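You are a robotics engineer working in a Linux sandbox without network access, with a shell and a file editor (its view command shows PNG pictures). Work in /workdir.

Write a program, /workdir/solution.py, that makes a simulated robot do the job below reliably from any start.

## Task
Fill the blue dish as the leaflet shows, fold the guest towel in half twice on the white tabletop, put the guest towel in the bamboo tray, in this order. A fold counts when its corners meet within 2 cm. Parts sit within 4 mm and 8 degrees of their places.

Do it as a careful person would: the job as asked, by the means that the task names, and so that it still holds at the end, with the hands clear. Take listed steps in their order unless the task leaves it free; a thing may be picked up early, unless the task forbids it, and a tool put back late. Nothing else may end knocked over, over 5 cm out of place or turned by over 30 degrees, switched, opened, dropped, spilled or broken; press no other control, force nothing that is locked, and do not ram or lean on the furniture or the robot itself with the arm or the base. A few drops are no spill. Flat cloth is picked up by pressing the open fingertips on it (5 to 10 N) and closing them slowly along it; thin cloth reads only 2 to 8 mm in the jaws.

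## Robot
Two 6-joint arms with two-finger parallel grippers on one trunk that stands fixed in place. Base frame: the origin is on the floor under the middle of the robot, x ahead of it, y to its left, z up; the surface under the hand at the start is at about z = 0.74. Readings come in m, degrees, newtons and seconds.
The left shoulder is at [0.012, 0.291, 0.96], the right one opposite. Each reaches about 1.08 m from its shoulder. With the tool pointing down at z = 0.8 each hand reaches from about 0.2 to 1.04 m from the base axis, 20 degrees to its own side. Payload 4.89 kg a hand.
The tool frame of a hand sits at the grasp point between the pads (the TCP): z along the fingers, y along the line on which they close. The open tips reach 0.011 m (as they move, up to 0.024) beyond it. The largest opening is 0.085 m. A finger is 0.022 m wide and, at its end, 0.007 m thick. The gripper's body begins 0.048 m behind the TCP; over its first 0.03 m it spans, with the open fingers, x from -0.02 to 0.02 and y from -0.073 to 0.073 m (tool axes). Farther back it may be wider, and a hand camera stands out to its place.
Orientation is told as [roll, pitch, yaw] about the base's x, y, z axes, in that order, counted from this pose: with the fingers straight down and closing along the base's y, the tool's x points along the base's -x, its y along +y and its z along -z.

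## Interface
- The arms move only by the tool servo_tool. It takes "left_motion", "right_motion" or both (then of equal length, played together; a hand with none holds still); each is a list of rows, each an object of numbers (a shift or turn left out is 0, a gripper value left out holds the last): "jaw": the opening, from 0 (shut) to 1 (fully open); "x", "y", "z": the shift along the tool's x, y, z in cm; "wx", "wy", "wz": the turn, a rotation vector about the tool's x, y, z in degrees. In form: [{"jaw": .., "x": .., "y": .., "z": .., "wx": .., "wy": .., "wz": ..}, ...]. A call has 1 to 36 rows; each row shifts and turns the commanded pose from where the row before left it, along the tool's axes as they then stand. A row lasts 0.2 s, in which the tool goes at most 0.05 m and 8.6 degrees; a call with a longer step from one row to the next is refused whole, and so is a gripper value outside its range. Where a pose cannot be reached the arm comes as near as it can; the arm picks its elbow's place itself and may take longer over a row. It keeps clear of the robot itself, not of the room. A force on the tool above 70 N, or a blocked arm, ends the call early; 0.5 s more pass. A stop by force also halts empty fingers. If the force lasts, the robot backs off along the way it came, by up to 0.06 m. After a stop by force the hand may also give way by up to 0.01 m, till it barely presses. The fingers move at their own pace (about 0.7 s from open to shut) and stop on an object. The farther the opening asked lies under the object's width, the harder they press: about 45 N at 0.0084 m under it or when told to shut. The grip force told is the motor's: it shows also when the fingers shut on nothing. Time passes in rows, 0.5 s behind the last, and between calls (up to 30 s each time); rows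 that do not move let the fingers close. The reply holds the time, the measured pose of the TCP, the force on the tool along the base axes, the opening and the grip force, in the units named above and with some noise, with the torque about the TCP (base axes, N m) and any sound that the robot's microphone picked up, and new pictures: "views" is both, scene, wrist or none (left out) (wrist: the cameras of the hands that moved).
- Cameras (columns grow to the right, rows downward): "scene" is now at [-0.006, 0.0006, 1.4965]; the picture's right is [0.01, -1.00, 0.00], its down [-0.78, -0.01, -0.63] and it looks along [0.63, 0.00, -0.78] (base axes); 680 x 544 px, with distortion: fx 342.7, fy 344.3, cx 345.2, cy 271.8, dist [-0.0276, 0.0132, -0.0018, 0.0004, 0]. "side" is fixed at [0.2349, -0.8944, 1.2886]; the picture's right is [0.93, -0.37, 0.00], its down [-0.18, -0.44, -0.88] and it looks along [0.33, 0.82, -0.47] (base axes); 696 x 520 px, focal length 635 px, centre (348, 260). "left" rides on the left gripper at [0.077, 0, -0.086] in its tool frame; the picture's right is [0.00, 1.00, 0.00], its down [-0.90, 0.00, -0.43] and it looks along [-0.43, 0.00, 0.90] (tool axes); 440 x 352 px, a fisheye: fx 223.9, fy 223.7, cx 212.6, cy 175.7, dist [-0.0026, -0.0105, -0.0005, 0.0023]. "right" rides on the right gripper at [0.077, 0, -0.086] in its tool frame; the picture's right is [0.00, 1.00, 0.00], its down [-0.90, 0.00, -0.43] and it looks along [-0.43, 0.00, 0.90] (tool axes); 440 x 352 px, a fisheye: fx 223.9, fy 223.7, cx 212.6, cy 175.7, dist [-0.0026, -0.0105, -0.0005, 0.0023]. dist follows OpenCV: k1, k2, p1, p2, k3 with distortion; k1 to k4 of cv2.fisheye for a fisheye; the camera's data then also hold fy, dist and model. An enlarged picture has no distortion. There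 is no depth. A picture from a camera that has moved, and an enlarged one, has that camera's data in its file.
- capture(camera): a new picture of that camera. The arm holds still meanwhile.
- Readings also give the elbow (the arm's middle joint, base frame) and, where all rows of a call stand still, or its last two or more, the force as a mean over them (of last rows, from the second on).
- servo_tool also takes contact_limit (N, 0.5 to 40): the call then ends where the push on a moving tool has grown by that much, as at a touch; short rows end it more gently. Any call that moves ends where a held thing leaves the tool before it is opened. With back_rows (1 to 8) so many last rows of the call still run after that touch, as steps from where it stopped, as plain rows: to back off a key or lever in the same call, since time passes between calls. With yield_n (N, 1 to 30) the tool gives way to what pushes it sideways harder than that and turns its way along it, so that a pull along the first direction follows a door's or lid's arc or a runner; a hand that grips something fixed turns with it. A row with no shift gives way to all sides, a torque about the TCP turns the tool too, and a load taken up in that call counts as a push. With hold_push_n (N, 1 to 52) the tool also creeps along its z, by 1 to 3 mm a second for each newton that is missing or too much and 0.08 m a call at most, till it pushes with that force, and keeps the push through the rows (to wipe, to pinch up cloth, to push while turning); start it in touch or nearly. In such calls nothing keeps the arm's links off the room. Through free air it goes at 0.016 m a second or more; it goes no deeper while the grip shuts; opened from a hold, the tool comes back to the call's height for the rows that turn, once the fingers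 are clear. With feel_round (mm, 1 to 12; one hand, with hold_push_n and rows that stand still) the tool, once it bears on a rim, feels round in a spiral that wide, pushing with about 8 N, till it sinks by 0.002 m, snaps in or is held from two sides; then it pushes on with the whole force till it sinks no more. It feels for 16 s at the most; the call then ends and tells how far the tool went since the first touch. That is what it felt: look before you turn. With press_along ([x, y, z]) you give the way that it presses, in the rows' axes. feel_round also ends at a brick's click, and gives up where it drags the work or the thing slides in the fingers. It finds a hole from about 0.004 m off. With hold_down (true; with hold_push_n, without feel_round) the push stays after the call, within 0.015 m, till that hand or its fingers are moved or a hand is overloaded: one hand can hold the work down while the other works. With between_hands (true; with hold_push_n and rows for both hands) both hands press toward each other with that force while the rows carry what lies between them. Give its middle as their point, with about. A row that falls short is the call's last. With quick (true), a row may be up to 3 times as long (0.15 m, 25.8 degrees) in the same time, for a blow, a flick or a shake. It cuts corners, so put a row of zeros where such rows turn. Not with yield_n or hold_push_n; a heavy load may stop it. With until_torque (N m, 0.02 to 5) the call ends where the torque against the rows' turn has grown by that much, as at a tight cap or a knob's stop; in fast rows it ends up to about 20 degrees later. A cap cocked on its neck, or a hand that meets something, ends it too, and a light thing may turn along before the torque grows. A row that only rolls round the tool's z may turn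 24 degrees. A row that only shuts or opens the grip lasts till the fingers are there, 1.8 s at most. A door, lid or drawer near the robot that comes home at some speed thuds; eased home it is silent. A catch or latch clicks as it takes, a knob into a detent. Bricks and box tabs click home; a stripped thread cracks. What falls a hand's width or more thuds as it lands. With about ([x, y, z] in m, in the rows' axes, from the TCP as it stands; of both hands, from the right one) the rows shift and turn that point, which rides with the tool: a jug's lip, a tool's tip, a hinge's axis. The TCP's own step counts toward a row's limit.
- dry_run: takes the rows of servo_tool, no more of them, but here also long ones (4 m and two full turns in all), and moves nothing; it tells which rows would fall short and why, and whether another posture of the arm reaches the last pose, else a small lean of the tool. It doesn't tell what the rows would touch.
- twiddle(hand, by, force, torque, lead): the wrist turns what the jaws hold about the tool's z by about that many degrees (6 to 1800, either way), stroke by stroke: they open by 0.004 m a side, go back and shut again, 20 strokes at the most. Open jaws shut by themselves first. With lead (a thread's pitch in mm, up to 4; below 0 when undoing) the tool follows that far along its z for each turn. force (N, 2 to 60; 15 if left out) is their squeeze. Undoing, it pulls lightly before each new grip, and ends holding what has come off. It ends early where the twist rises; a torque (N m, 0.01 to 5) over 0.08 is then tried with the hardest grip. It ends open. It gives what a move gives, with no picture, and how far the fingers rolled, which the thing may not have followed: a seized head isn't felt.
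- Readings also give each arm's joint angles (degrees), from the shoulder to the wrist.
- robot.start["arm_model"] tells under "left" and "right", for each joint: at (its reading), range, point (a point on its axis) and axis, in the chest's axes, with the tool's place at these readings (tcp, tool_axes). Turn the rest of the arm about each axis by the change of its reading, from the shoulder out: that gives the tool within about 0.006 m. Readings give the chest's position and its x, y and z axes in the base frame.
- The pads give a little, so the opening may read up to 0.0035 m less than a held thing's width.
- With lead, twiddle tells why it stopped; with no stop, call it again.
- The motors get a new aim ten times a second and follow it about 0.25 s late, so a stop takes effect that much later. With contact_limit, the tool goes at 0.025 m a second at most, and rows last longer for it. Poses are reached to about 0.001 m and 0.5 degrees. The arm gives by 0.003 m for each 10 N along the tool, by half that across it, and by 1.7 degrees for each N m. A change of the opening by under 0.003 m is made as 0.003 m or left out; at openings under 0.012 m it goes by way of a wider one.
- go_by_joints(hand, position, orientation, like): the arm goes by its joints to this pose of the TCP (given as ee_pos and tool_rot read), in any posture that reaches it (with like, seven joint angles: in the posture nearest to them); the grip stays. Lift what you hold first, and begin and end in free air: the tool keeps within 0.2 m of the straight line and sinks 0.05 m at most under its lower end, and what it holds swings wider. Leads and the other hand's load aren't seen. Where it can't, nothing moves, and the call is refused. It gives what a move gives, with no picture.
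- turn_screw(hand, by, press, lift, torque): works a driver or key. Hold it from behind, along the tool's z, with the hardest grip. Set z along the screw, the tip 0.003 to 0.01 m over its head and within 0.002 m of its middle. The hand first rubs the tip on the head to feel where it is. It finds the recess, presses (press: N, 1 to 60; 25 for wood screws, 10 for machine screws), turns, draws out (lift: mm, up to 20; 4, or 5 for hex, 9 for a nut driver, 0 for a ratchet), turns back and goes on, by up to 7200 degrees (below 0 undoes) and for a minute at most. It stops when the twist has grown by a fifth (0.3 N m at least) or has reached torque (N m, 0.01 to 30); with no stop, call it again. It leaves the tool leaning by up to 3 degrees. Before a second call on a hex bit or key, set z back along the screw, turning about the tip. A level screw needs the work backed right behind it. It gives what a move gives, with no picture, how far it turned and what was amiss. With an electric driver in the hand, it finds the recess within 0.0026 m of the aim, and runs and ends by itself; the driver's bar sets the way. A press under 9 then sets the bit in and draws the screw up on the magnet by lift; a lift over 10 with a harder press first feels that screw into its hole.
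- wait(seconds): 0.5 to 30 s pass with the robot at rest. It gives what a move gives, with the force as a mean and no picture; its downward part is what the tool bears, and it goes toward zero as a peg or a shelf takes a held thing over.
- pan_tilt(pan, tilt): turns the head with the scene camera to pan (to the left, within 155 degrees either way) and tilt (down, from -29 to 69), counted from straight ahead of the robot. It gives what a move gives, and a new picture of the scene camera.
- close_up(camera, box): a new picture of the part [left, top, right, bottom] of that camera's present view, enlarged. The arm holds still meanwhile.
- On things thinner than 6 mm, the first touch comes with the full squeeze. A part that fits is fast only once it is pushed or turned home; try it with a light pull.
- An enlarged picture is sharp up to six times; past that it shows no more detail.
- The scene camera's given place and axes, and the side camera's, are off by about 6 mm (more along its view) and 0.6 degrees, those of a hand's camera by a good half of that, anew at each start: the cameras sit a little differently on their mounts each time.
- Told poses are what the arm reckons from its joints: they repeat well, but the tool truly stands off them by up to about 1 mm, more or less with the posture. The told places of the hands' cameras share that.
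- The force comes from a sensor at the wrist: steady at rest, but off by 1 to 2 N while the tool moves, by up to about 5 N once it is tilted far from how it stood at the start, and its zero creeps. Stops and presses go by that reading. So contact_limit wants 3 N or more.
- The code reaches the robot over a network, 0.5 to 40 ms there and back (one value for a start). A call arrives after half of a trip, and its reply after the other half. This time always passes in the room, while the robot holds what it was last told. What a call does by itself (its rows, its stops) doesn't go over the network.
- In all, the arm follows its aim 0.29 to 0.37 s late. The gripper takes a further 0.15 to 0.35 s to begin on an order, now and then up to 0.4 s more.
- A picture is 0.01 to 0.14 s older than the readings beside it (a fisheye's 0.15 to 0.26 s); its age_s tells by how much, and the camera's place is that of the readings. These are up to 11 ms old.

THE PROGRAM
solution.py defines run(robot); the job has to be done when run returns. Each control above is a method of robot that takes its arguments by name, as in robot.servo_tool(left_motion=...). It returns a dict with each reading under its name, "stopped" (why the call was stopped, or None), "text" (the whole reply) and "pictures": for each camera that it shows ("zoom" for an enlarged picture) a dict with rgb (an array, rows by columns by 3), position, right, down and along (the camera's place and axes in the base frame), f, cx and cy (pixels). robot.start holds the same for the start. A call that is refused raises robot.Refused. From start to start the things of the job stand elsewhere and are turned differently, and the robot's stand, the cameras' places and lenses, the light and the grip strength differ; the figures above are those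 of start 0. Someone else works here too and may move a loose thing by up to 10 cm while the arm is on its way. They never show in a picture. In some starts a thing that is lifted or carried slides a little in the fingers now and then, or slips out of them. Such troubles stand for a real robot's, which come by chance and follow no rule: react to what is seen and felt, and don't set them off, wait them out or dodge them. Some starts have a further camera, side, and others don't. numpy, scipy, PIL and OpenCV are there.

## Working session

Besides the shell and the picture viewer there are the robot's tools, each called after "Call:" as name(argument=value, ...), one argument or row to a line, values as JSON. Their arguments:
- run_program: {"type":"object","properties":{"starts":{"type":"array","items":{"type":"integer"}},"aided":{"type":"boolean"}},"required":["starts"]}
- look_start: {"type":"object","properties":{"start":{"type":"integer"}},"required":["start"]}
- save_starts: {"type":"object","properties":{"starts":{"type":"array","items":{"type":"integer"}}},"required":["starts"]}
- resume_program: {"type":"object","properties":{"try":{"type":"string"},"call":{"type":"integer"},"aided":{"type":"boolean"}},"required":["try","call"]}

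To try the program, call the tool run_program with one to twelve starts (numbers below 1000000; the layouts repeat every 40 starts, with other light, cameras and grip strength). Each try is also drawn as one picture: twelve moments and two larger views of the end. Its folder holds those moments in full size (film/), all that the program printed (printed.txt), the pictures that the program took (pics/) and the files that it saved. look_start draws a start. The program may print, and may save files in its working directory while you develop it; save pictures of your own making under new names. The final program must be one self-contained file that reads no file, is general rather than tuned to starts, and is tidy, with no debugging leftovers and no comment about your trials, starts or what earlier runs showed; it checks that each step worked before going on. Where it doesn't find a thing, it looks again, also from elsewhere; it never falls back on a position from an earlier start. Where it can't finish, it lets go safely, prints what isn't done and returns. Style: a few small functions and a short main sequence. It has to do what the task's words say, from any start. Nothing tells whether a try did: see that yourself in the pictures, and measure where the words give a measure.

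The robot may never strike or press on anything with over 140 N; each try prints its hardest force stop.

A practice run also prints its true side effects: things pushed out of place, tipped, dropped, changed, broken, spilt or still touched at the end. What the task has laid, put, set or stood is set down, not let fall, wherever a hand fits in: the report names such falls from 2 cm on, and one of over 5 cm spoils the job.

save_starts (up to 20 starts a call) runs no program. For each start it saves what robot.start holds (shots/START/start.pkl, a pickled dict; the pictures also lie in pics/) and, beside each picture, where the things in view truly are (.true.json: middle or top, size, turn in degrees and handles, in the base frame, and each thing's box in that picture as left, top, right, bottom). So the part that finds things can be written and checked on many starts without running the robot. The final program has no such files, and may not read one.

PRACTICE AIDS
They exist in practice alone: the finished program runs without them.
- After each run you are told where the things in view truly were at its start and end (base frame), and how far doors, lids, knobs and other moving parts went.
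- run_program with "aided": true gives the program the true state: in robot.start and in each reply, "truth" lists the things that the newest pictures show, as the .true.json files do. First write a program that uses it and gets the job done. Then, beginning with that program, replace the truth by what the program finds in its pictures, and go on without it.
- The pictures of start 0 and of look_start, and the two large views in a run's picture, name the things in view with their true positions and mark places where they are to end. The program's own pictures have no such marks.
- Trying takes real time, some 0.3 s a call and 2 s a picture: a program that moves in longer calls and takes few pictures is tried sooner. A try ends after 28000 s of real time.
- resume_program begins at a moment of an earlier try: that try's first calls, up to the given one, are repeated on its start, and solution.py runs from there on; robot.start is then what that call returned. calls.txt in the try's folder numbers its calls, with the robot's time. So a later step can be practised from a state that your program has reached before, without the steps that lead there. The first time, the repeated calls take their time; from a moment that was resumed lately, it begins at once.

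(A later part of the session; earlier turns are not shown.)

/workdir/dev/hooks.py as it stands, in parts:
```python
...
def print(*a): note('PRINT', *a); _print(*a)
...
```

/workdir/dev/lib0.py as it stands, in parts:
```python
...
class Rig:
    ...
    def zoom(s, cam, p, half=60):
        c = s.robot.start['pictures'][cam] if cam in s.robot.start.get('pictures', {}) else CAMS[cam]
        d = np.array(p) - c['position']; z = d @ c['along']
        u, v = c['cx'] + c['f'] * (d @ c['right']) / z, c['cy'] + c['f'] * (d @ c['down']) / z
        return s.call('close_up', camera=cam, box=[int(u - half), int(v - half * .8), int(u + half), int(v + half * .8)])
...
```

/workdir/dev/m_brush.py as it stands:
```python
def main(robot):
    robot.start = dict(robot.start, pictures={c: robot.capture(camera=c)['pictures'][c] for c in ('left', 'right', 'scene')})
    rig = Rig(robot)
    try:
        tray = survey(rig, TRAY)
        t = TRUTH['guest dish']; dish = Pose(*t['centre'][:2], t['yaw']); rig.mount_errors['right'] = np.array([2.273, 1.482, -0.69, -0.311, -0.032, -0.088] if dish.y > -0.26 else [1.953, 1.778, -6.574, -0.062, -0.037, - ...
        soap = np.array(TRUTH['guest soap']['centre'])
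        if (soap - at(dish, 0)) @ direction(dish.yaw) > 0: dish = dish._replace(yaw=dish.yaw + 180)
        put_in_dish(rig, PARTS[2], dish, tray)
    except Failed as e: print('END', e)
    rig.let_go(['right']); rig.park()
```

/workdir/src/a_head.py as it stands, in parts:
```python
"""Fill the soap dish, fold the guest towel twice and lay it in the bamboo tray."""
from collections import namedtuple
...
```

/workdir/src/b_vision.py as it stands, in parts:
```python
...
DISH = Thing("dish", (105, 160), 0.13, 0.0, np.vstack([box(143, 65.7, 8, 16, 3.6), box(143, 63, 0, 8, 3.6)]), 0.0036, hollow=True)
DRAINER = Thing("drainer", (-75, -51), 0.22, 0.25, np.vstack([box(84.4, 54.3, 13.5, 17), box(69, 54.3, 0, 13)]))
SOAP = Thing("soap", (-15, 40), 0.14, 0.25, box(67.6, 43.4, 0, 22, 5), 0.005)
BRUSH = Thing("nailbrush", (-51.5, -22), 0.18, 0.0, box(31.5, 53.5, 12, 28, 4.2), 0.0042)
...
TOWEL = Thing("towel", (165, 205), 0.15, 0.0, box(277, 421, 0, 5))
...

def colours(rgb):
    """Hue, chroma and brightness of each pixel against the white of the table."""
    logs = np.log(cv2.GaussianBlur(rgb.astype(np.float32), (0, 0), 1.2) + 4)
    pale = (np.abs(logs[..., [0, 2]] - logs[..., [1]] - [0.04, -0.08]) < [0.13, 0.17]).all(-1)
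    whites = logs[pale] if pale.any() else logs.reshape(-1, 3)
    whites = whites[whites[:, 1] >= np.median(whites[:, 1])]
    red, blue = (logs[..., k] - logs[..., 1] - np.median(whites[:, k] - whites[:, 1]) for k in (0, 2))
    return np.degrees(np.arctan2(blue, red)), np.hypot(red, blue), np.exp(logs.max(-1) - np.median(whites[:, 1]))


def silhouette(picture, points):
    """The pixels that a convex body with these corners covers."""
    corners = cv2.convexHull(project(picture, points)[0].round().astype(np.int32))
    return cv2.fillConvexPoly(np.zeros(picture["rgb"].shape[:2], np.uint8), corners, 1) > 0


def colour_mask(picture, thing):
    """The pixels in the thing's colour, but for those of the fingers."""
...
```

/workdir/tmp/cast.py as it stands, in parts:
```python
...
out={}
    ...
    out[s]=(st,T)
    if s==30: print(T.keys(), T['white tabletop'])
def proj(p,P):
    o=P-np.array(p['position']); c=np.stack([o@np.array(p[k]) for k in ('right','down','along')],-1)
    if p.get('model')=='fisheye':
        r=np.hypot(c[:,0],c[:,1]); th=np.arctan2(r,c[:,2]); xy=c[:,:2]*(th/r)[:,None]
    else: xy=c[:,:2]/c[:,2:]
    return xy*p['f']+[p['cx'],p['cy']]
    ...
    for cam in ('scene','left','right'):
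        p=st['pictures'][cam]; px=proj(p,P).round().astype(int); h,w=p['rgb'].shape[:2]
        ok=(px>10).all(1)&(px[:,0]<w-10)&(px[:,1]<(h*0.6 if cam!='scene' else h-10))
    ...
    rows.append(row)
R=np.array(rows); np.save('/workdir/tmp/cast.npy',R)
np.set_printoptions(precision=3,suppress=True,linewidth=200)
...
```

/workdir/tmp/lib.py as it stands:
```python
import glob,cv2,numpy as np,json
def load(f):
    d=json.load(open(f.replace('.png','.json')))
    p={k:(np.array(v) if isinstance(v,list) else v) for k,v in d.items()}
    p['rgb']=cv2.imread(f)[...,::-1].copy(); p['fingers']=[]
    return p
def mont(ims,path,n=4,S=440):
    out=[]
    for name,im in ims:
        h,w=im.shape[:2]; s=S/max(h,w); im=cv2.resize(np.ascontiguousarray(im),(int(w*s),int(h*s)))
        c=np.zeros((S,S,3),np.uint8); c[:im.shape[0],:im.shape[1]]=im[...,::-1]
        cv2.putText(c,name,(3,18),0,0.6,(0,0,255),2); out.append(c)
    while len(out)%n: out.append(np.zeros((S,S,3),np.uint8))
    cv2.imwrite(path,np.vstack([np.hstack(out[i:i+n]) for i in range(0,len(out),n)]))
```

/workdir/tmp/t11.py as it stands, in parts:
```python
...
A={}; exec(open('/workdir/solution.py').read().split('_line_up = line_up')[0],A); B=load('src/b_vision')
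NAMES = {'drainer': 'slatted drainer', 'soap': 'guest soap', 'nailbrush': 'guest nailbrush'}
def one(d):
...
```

View /workdir/tmp/m0.png

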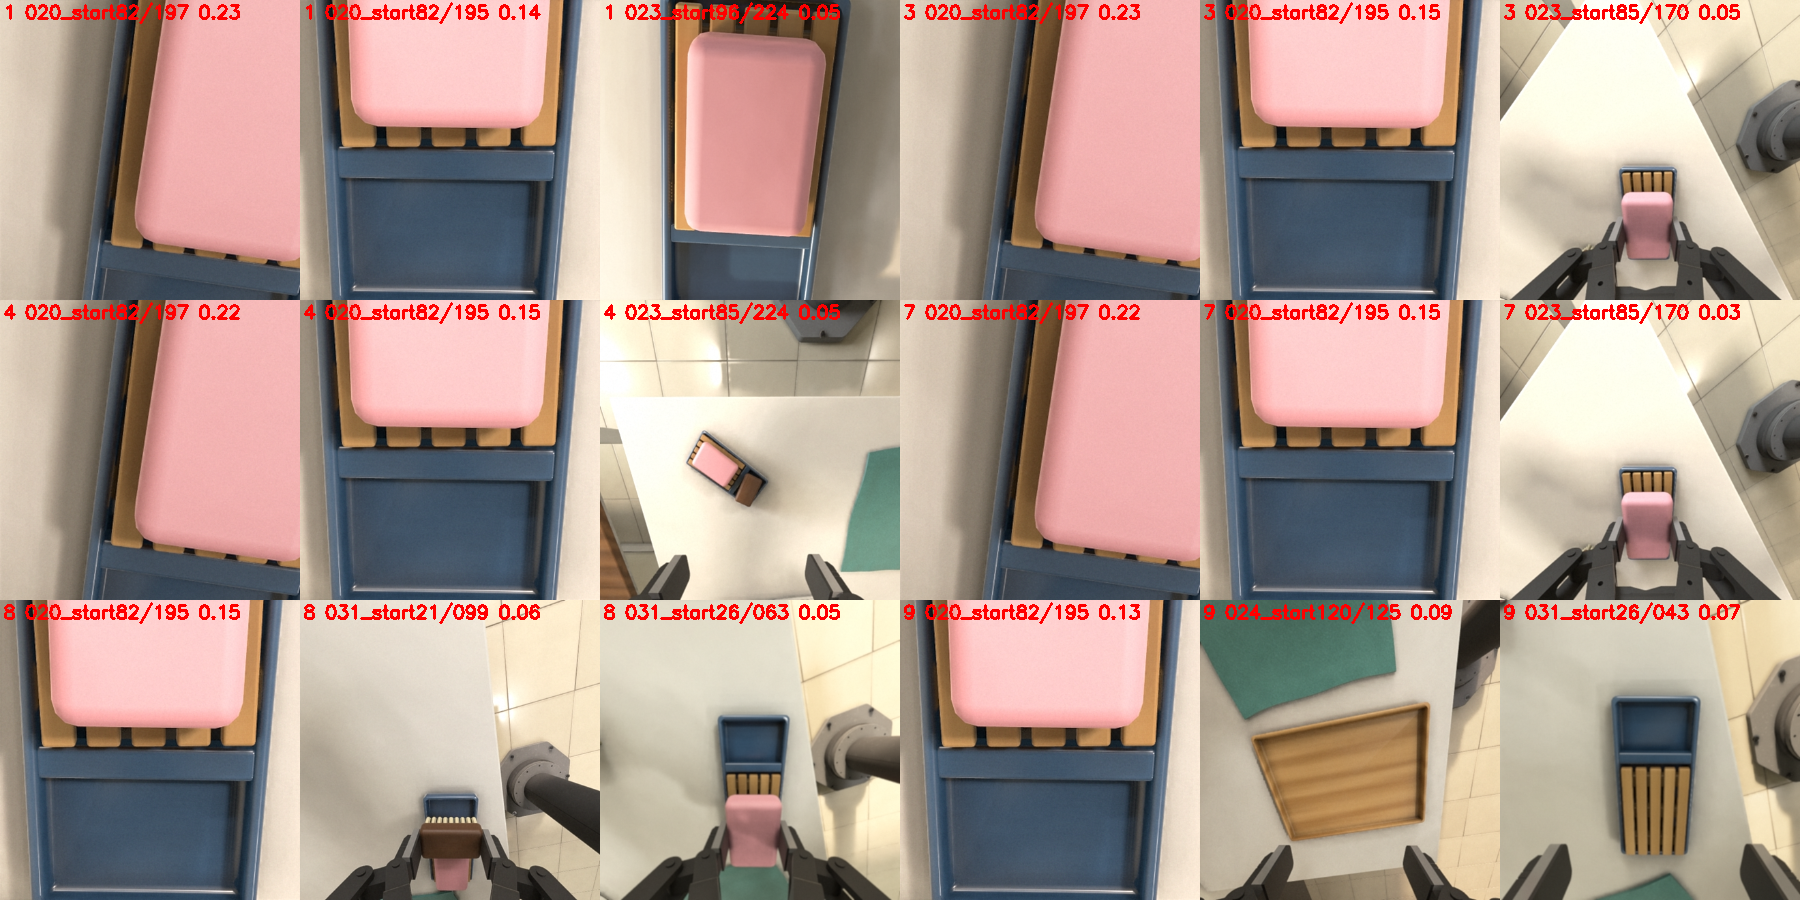

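```bash
cd /workdir && python3 - <<'E'
p='src/b_vision.py'; s=open(p).read()
old=s[s.index('def colours(rgb):'):s.index('def silhouette')]
new='''def colours(rgb):
    """Hue, chroma and brightness of each pixel against the white of the table, which makes up a picture's brighter part."""
    logs = np.log(cv2.GaussianBlur(rgb.astype(np.float32), (0, 0), 1.2) + 4)
    whites = logs[logs[..., 1] >= np.percentile(logs[..., 1], 60)]
    red, blue = (logs[..., k] - logs[..., 1] - np.median(whites[:, k] - whites[:, 1]) for k in (0, 2))
    return np.degrees(np.arctan2(blue, red)), np.hypot(red, blue), np.exp(logs.max(-1) - np.median(whites[:, 1]))


'''
open(p,'w').write(s.replace(old,new))
E
cat src/*.py > tmp/cur.py
python3 - <<'E'
exec(open('/workdir/tmp/cur.py').read()); exec(open('/workdir/tmp/lib.py').read())
ims=[]
for n in ('007','009','012','030','123','138','204','240','061','222','043','170'):
    p=load(f'/workdir/runs/032_start30/pics/{n}_zoom.png')
    hue,ch,br=colours(p['rgb'])
    v=p['rgb'].copy(); v[ch>0.22]=(v[ch>0.22]*0.5+[127,0,127]).astype(np.uint8)
    for t,c in ((DISH,(0,255,255)),(DRAINER,(255,255,0)),(BRUSH,(255,0,0)),(SOAP,(255,255,255)),(TOWEL,(0,255,0))):
        v[colour_mask(p,t)>0]=c
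    ims+=[(n,v)]
mont(ims,'/workdir/tmp/m0.png')
ims=[]
for r in ('031_start25','032_start31','032_start34','032_start36','032_start37'):
    fs=sorted(glob.glob(f'/workdir/runs/{r}/pics/*zoom.png'))
    ims=[(r[-2:]+' '+f.split('/')[-1][:3],load(f)['rgb']) for f in fs]
    mont(ims,f'/workdir/tmp/r{r[-2:]}.png',10,180)
cv2.imwrite('/workdir/tmp/m1.png',np.vstack([cv2.imread(f'/workdir/tmp/r{k}.png') for k in (25,31)]))
cv2.imwrite('/workdir/tmp/m2.png',np.vstack([cv2.imread(f'/workdir/tmp/r{k}.png') for k in (36,37)]))
E
```

```text
(no output)
```

View /workdir/tmp/m0.png

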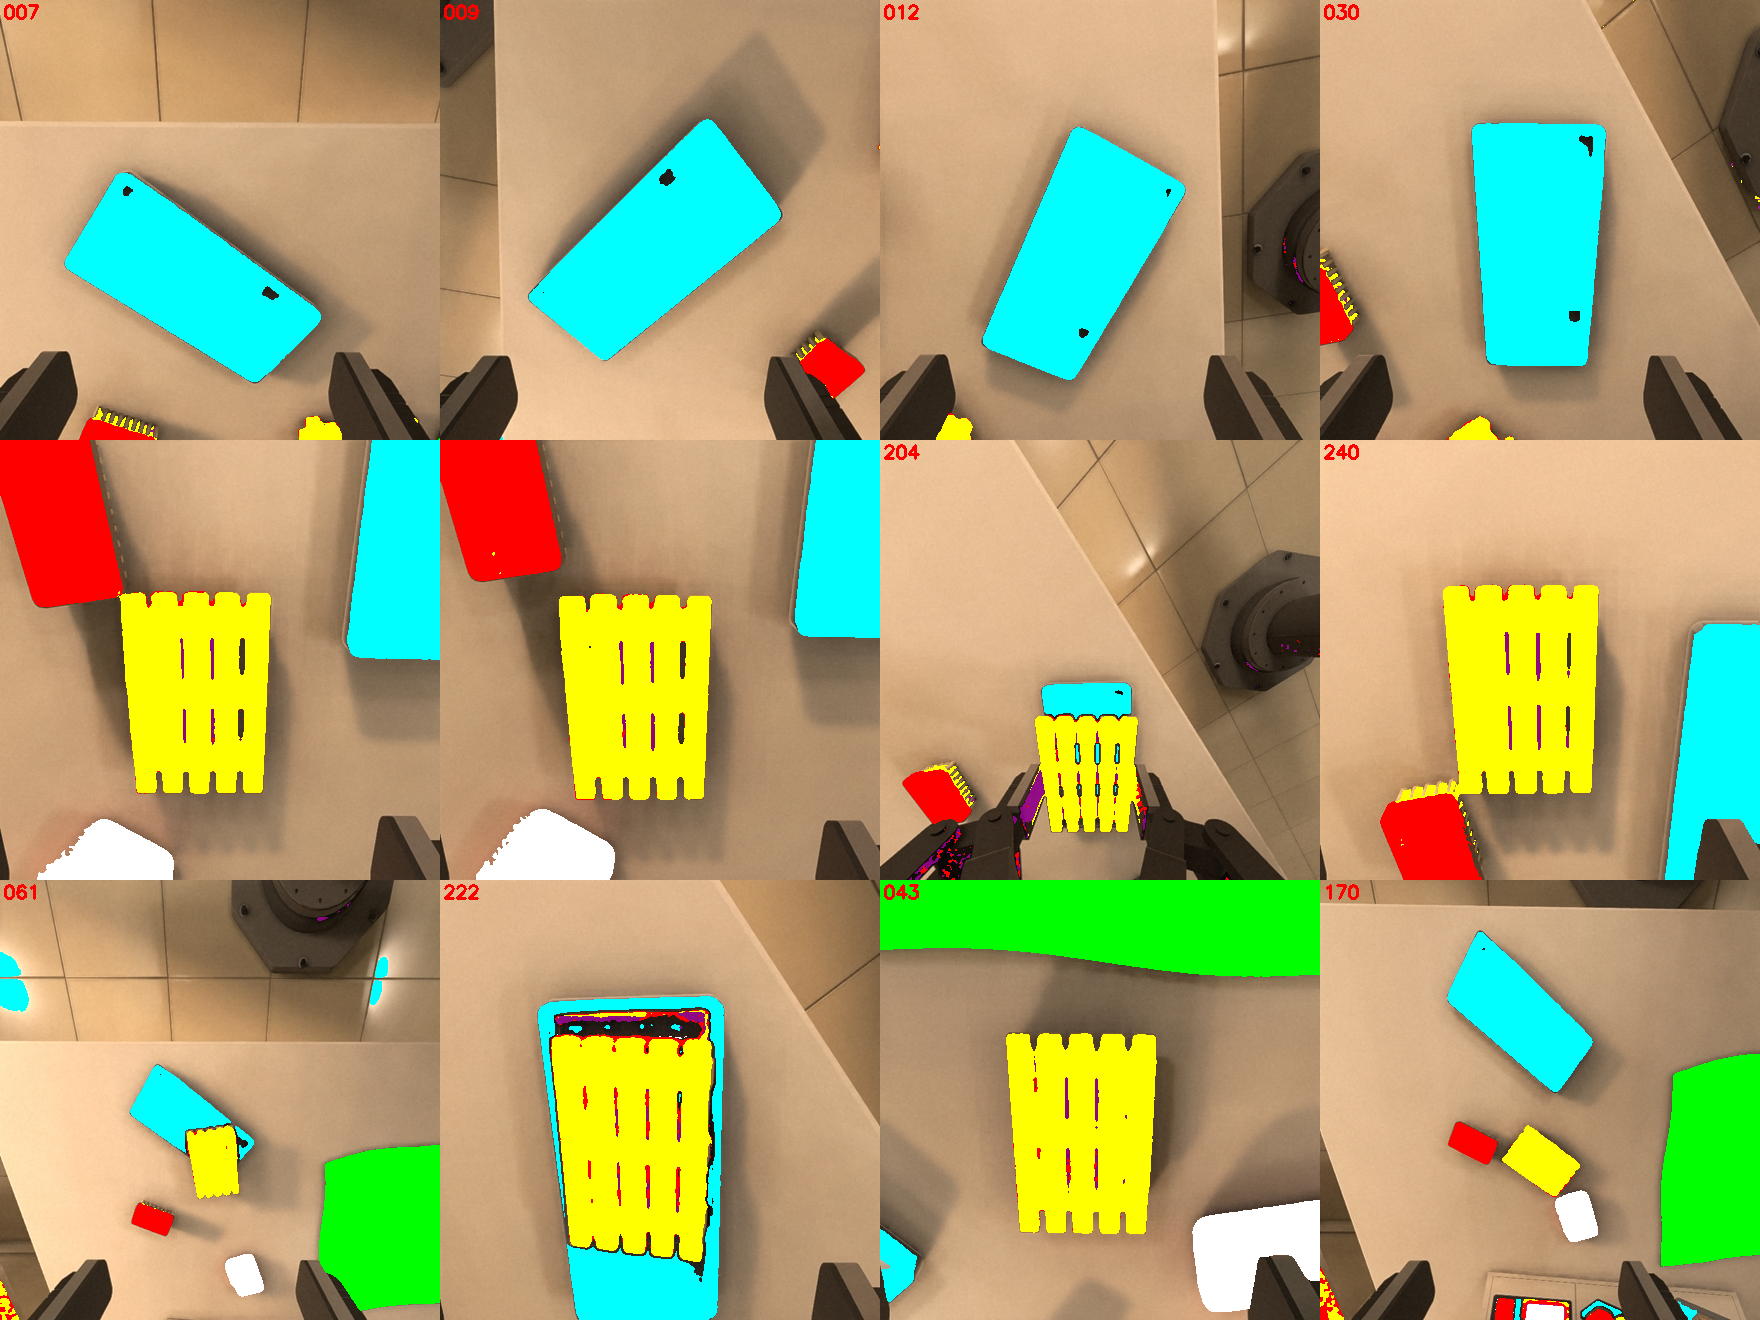

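View /workdir/tmp/m1.png

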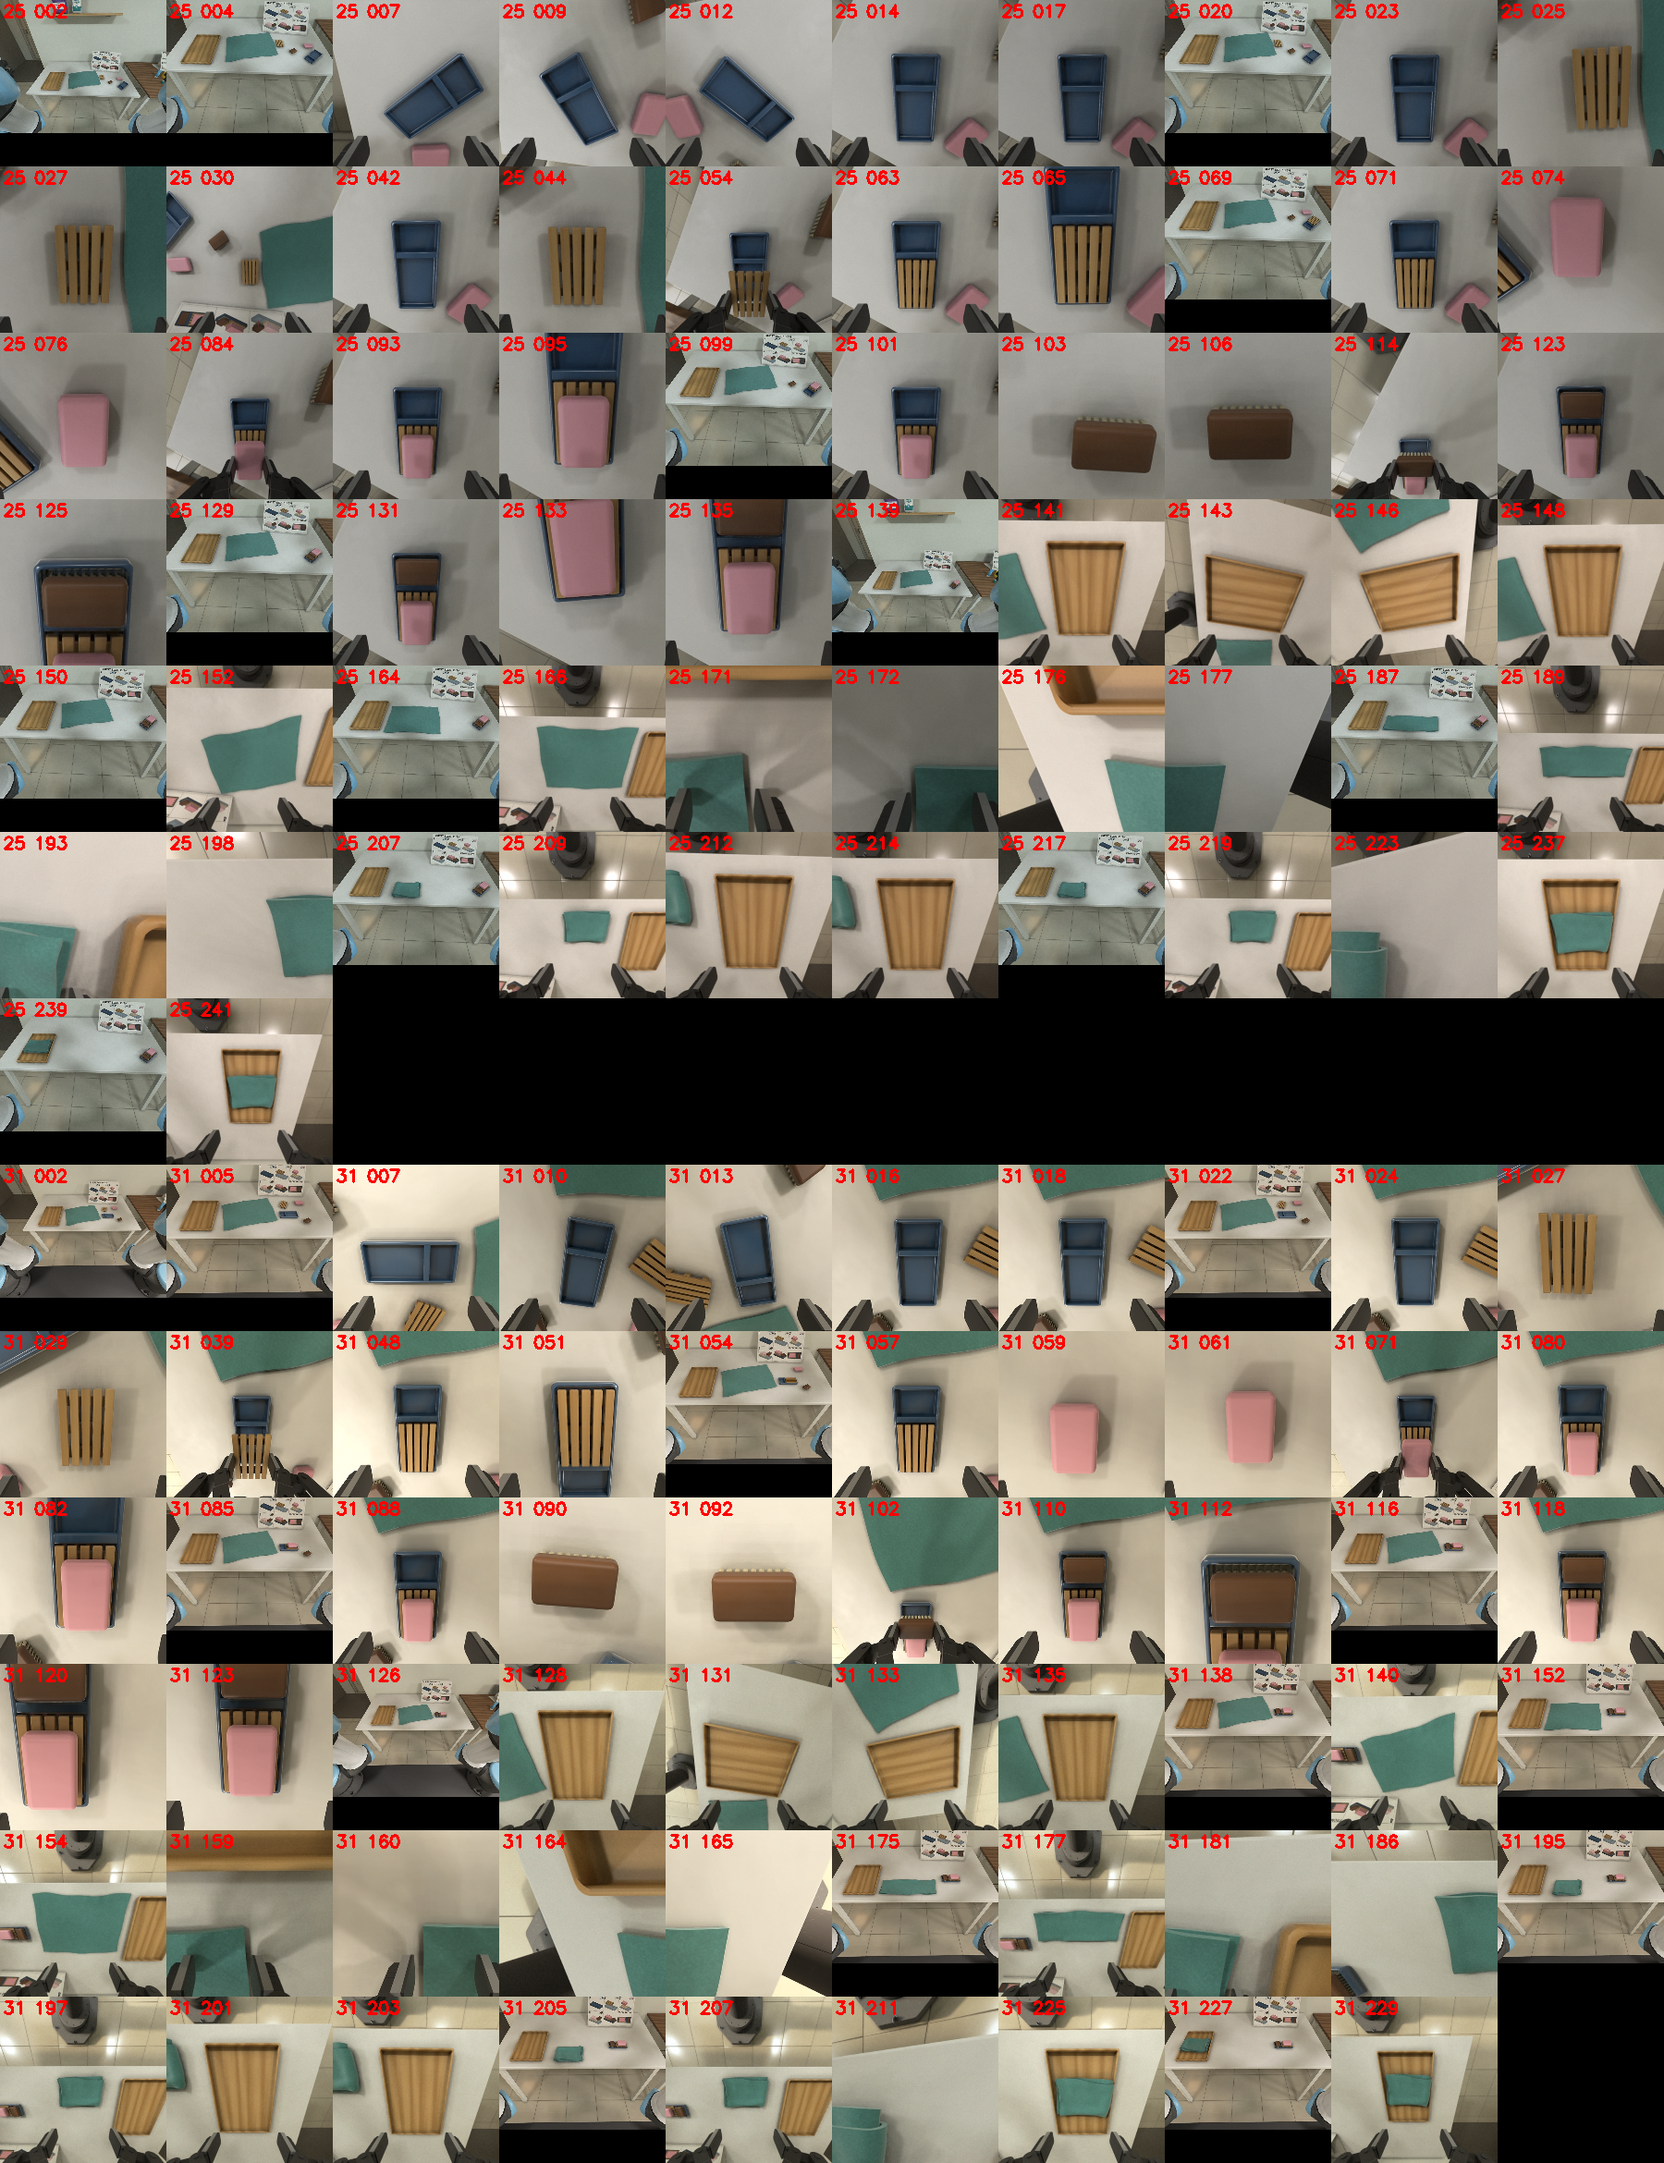

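View /workdir/tmp/m2.png

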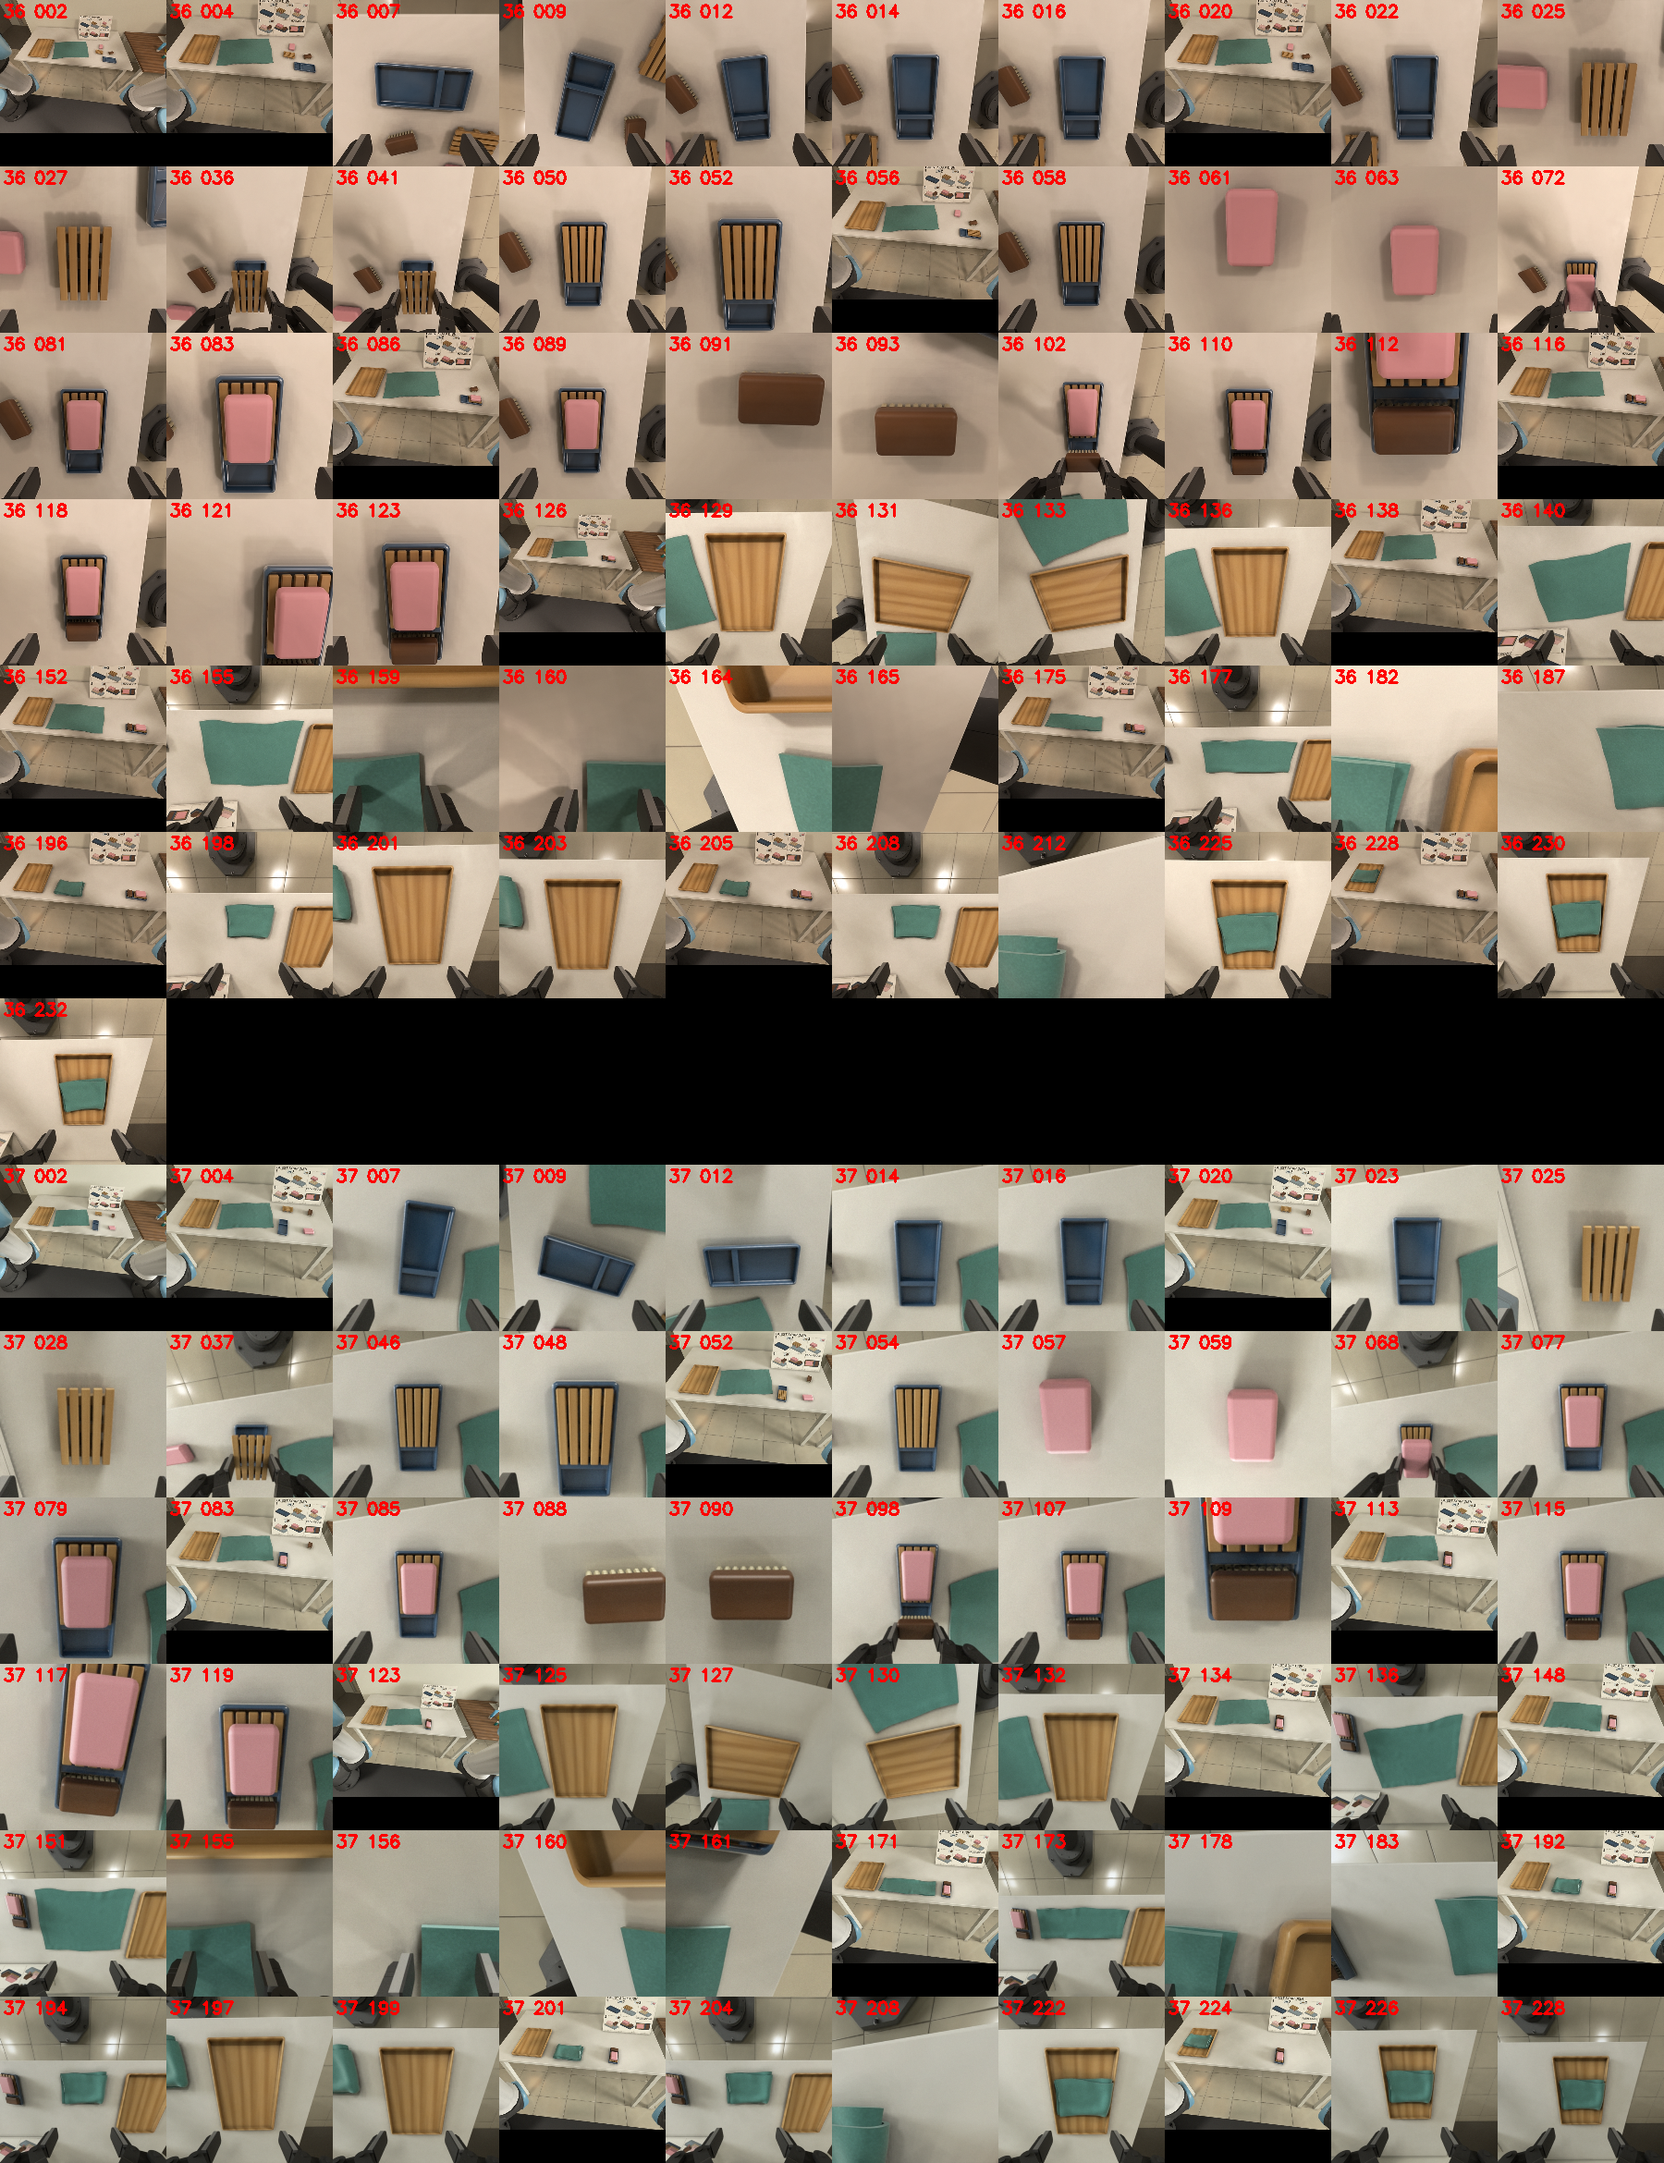

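```bash
cd /workdir && cat > tmp/cast2.py <<'E'
src=open('/workdir/tmp/cast.py').read()
exec(src[:src.index('rows=[]')].replace("if s==30: print","if 0: print"))
R=np.load('/workdir/tmp/cast.npy'); W={int(r[0]):r[1:].reshape(3,4) for r in R}
spec={'guest dish':((105,160),0.13,(0.02,0.01),0.745),'slatted drainer':((-75,-51),0.22,(0.03,0.02),0.757),'guest soap':((-15,40),0.14,(0.02,0.012),0.762),
 'guest nailbrush':((-51.5,-22),0.18,(0.008,0.016),0.768),'guest towel':((165,205),0.15,(0.08,0.08),0.745),'bamboo tray':((-75,-48),0.22,(0.06,0.06),0.745)}
np.set_printoptions(precision=2,suppress=True,linewidth=200)
for n,(hr,cmin,(a,b),z) in spec.items():
  for i,cam in enumerate(('scene','left','right')):
    v=[]
    for s,(st,T) in out.items():
        if n not in T or not np.isfinite(W[s][i,0]): continue
        t=T[n]; c=t.get('centre',t.get('top')); y=np.radians(t.get('yaw',0))
        g=np.mgrid[-1:1:9j,-1:1:9j].reshape(2,-1).T*[a,b]@np.array([[np.cos(y),np.sin(y)],[-np.sin(y),np.cos(y)]])+c[:2]
        p=st['pictures'][cam]; px=proj(p,np.c_[g,np.full(len(g),z)]).round().astype(int); h,w=p['rgb'].shape[:2]
        if not ((px>25).all() and (px[:,0]<w-25).all() and (px[:,1]<(h*0.55 if cam!='scene' else h-10)).all()): continue
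        L=np.log(cv2.GaussianBlur(p['rgb'].astype(np.float32),(0,0),0.6)[px[:,1],px[:,0]]+4)
        r,bb=np.median(L[:,0]-L[:,1])-W[s][i,0],np.median(L[:,2]-L[:,1])-W[s][i,1]
        hue=(np.degrees(np.arctan2(bb,r))-np.mean(hr)+180)%360-180+np.mean(hr)
        if np.hypot(r,bb)>0.1 and abs(hue-np.mean(hr))<45: v.append((s,hue,np.hypot(r,bb)))
    if len(v)<10: continue
    v=np.array(v); o=np.argsort(v[:,1]); oc=np.argsort(v[:,2])
    print(n,cam,len(v),hr,'hue',np.percentile(v[:,1],[0,2,50,98,100]),v[o[:3],0],v[o[-3:],0],'chroma',cmin,np.percentile(v[:,2],[0,2,50,100]),v[oc[:3],0])
E
python3 tmp/cast2.py
```

```text
guest dish scene 200 (105, 160) hue [121.53 128.69 132.79 136.88 137.86] [272.  33. 193.] [167. 229. 181.] chroma 0.13 [0.11 0.2  0.29 0.45] [272. 270. 143.]
guest dish left 48 (105, 160) hue [125.91 128.35 132.91 137.   137.76] [104.  14. 231.] [267. 206.   6.] chroma 0.13 [0.19 0.21 0.29 0.38] [104. 231. 174.]
guest dish right 155 (105, 160) hue [128.71 131.06 134.73 138.9  141.2 ] [213. 264. 232.] [227. 146. 167.] chroma 0.13 [0.2  0.23 0.33 0.45] [264. 101. 174.]
slatted drainer scene 200 (-75, -51) hue [-63.37 -62.44 -60.59 -57.47 -55.05] [259.  39. 219.] [272. 240. 169.] chroma 0.22 [0.29 0.36 0.44 0.57] [270. 240. 169.]
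slatted drainer left 14 (-75, -51) hue [-61.38 -61.07 -59.51 -56.99 -56.67] [276. 179. 182.] [230. 114. 101.] chroma 0.22 [0.37 0.37 0.41 0.47] [101. 262. 114.]
slatted drainer right 68 (-75, -51) hue [-63.32 -62.54 -60.71 -58.   -53.79] [ 39.  12. 259.] [264. 223. 213.] chroma 0.22 [0.39 0.41 0.45 0.57] [223. 248. 252.]
guest soap scene 197 (-15, 40) hue [-11.78   4.36  13.3   20.35  22.56] [240.  13. 167.] [226. 265. 225.] chroma 0.14 [0.1  0.2  0.31 0.36] [240.  13. 192.]
guest soap left 12 (-15, 40) hue [ 2.57  4.03 13.5  18.96 19.54] [167. 162. 182.] [ 14. 108. 228.] chroma 0.14 [0.22 0.24 0.31 0.33] [167. 228.   8.]
guest soap right 70 (-15, 40) hue [ 1.74  3.62 12.97 17.65 17.94] [264. 222. 261.] [226. 157. 197.] chroma 0.14 [0.23 0.24 0.32 0.38] [227. 261. 226.]
guest nailbrush scene 184 (-51.5, -22) hue [-64.45 -52.48 -42.98 -38.58 -36.84] [270. 179. 206.] [190. 111. 197.] chroma 0.18 [0.12 0.17 0.39 0.54] [270. 190. 179.]
guest nailbrush right 73 (-51.5, -22) hue [-48.85 -47.03 -44.19 -40.17 -39.47] [167. 221.  19.] [271. 213. 181.] chroma 0.18 [0.35 0.37 0.43 0.6 ] [235. 181. 249.]
guest towel scene 200 (165, 205) hue [177.94 180.36 184.13 192.16 196.99] [ 30. 185. 266.] [272. 221. 167.] chroma 0.15 [0.3  0.34 0.37 0.41] [272. 201. 227.]
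guest towel left 49 (165, 205) hue [178.57 179.8  182.64 189.06 196.05] [  7. 228.  19.] [222. 239. 167.] chroma 0.15 [0.39 0.39 0.43 0.46] [167. 222.  11.]
bamboo tray scene 200 (-75, -48) hue [-65.37 -63.72 -60.53 -59.19 -57.46] [140. 118. 259.] [228. 106. 272.] chroma 0.22 [0.44 0.44 0.48 0.55] [233.  30. 118.]
bamboo tray left 73 (-75, -48) hue [-72.82 -63.76 -60.85 -58.82 -57.68] [140. 184. 253.] [ 18. 149.   7.] chroma 0.22 [0.43 0.43 0.47 0.55] [261.   7. 259.]
```

```bash
cd /workdir && cat src/*.py > solution.py && python3 -c "exec(open('solution.py').read())" && diff good/solution_031.py solution.py
```

```text
115c115
<     """Hue, chroma and brightness of each pixel against the white of the table."""
---
>     """Hue, chroma and brightness of each pixel against the white of the table, which makes up a picture's brighter part."""
117,119c117
<     pale = (np.abs(logs[..., [0, 2]] - logs[..., [1]] - [0.04, -0.08]) < [0.13, 0.17]).all(-1)
<     whites = logs[pale] if pale.any() else logs.reshape(-1, 3)
<     whites = whites[whites[:, 1] >= np.median(whites[:, 1])]
---
>     whites = logs[logs[..., 1] >= np.percentile(logs[..., 1], 60)]
```

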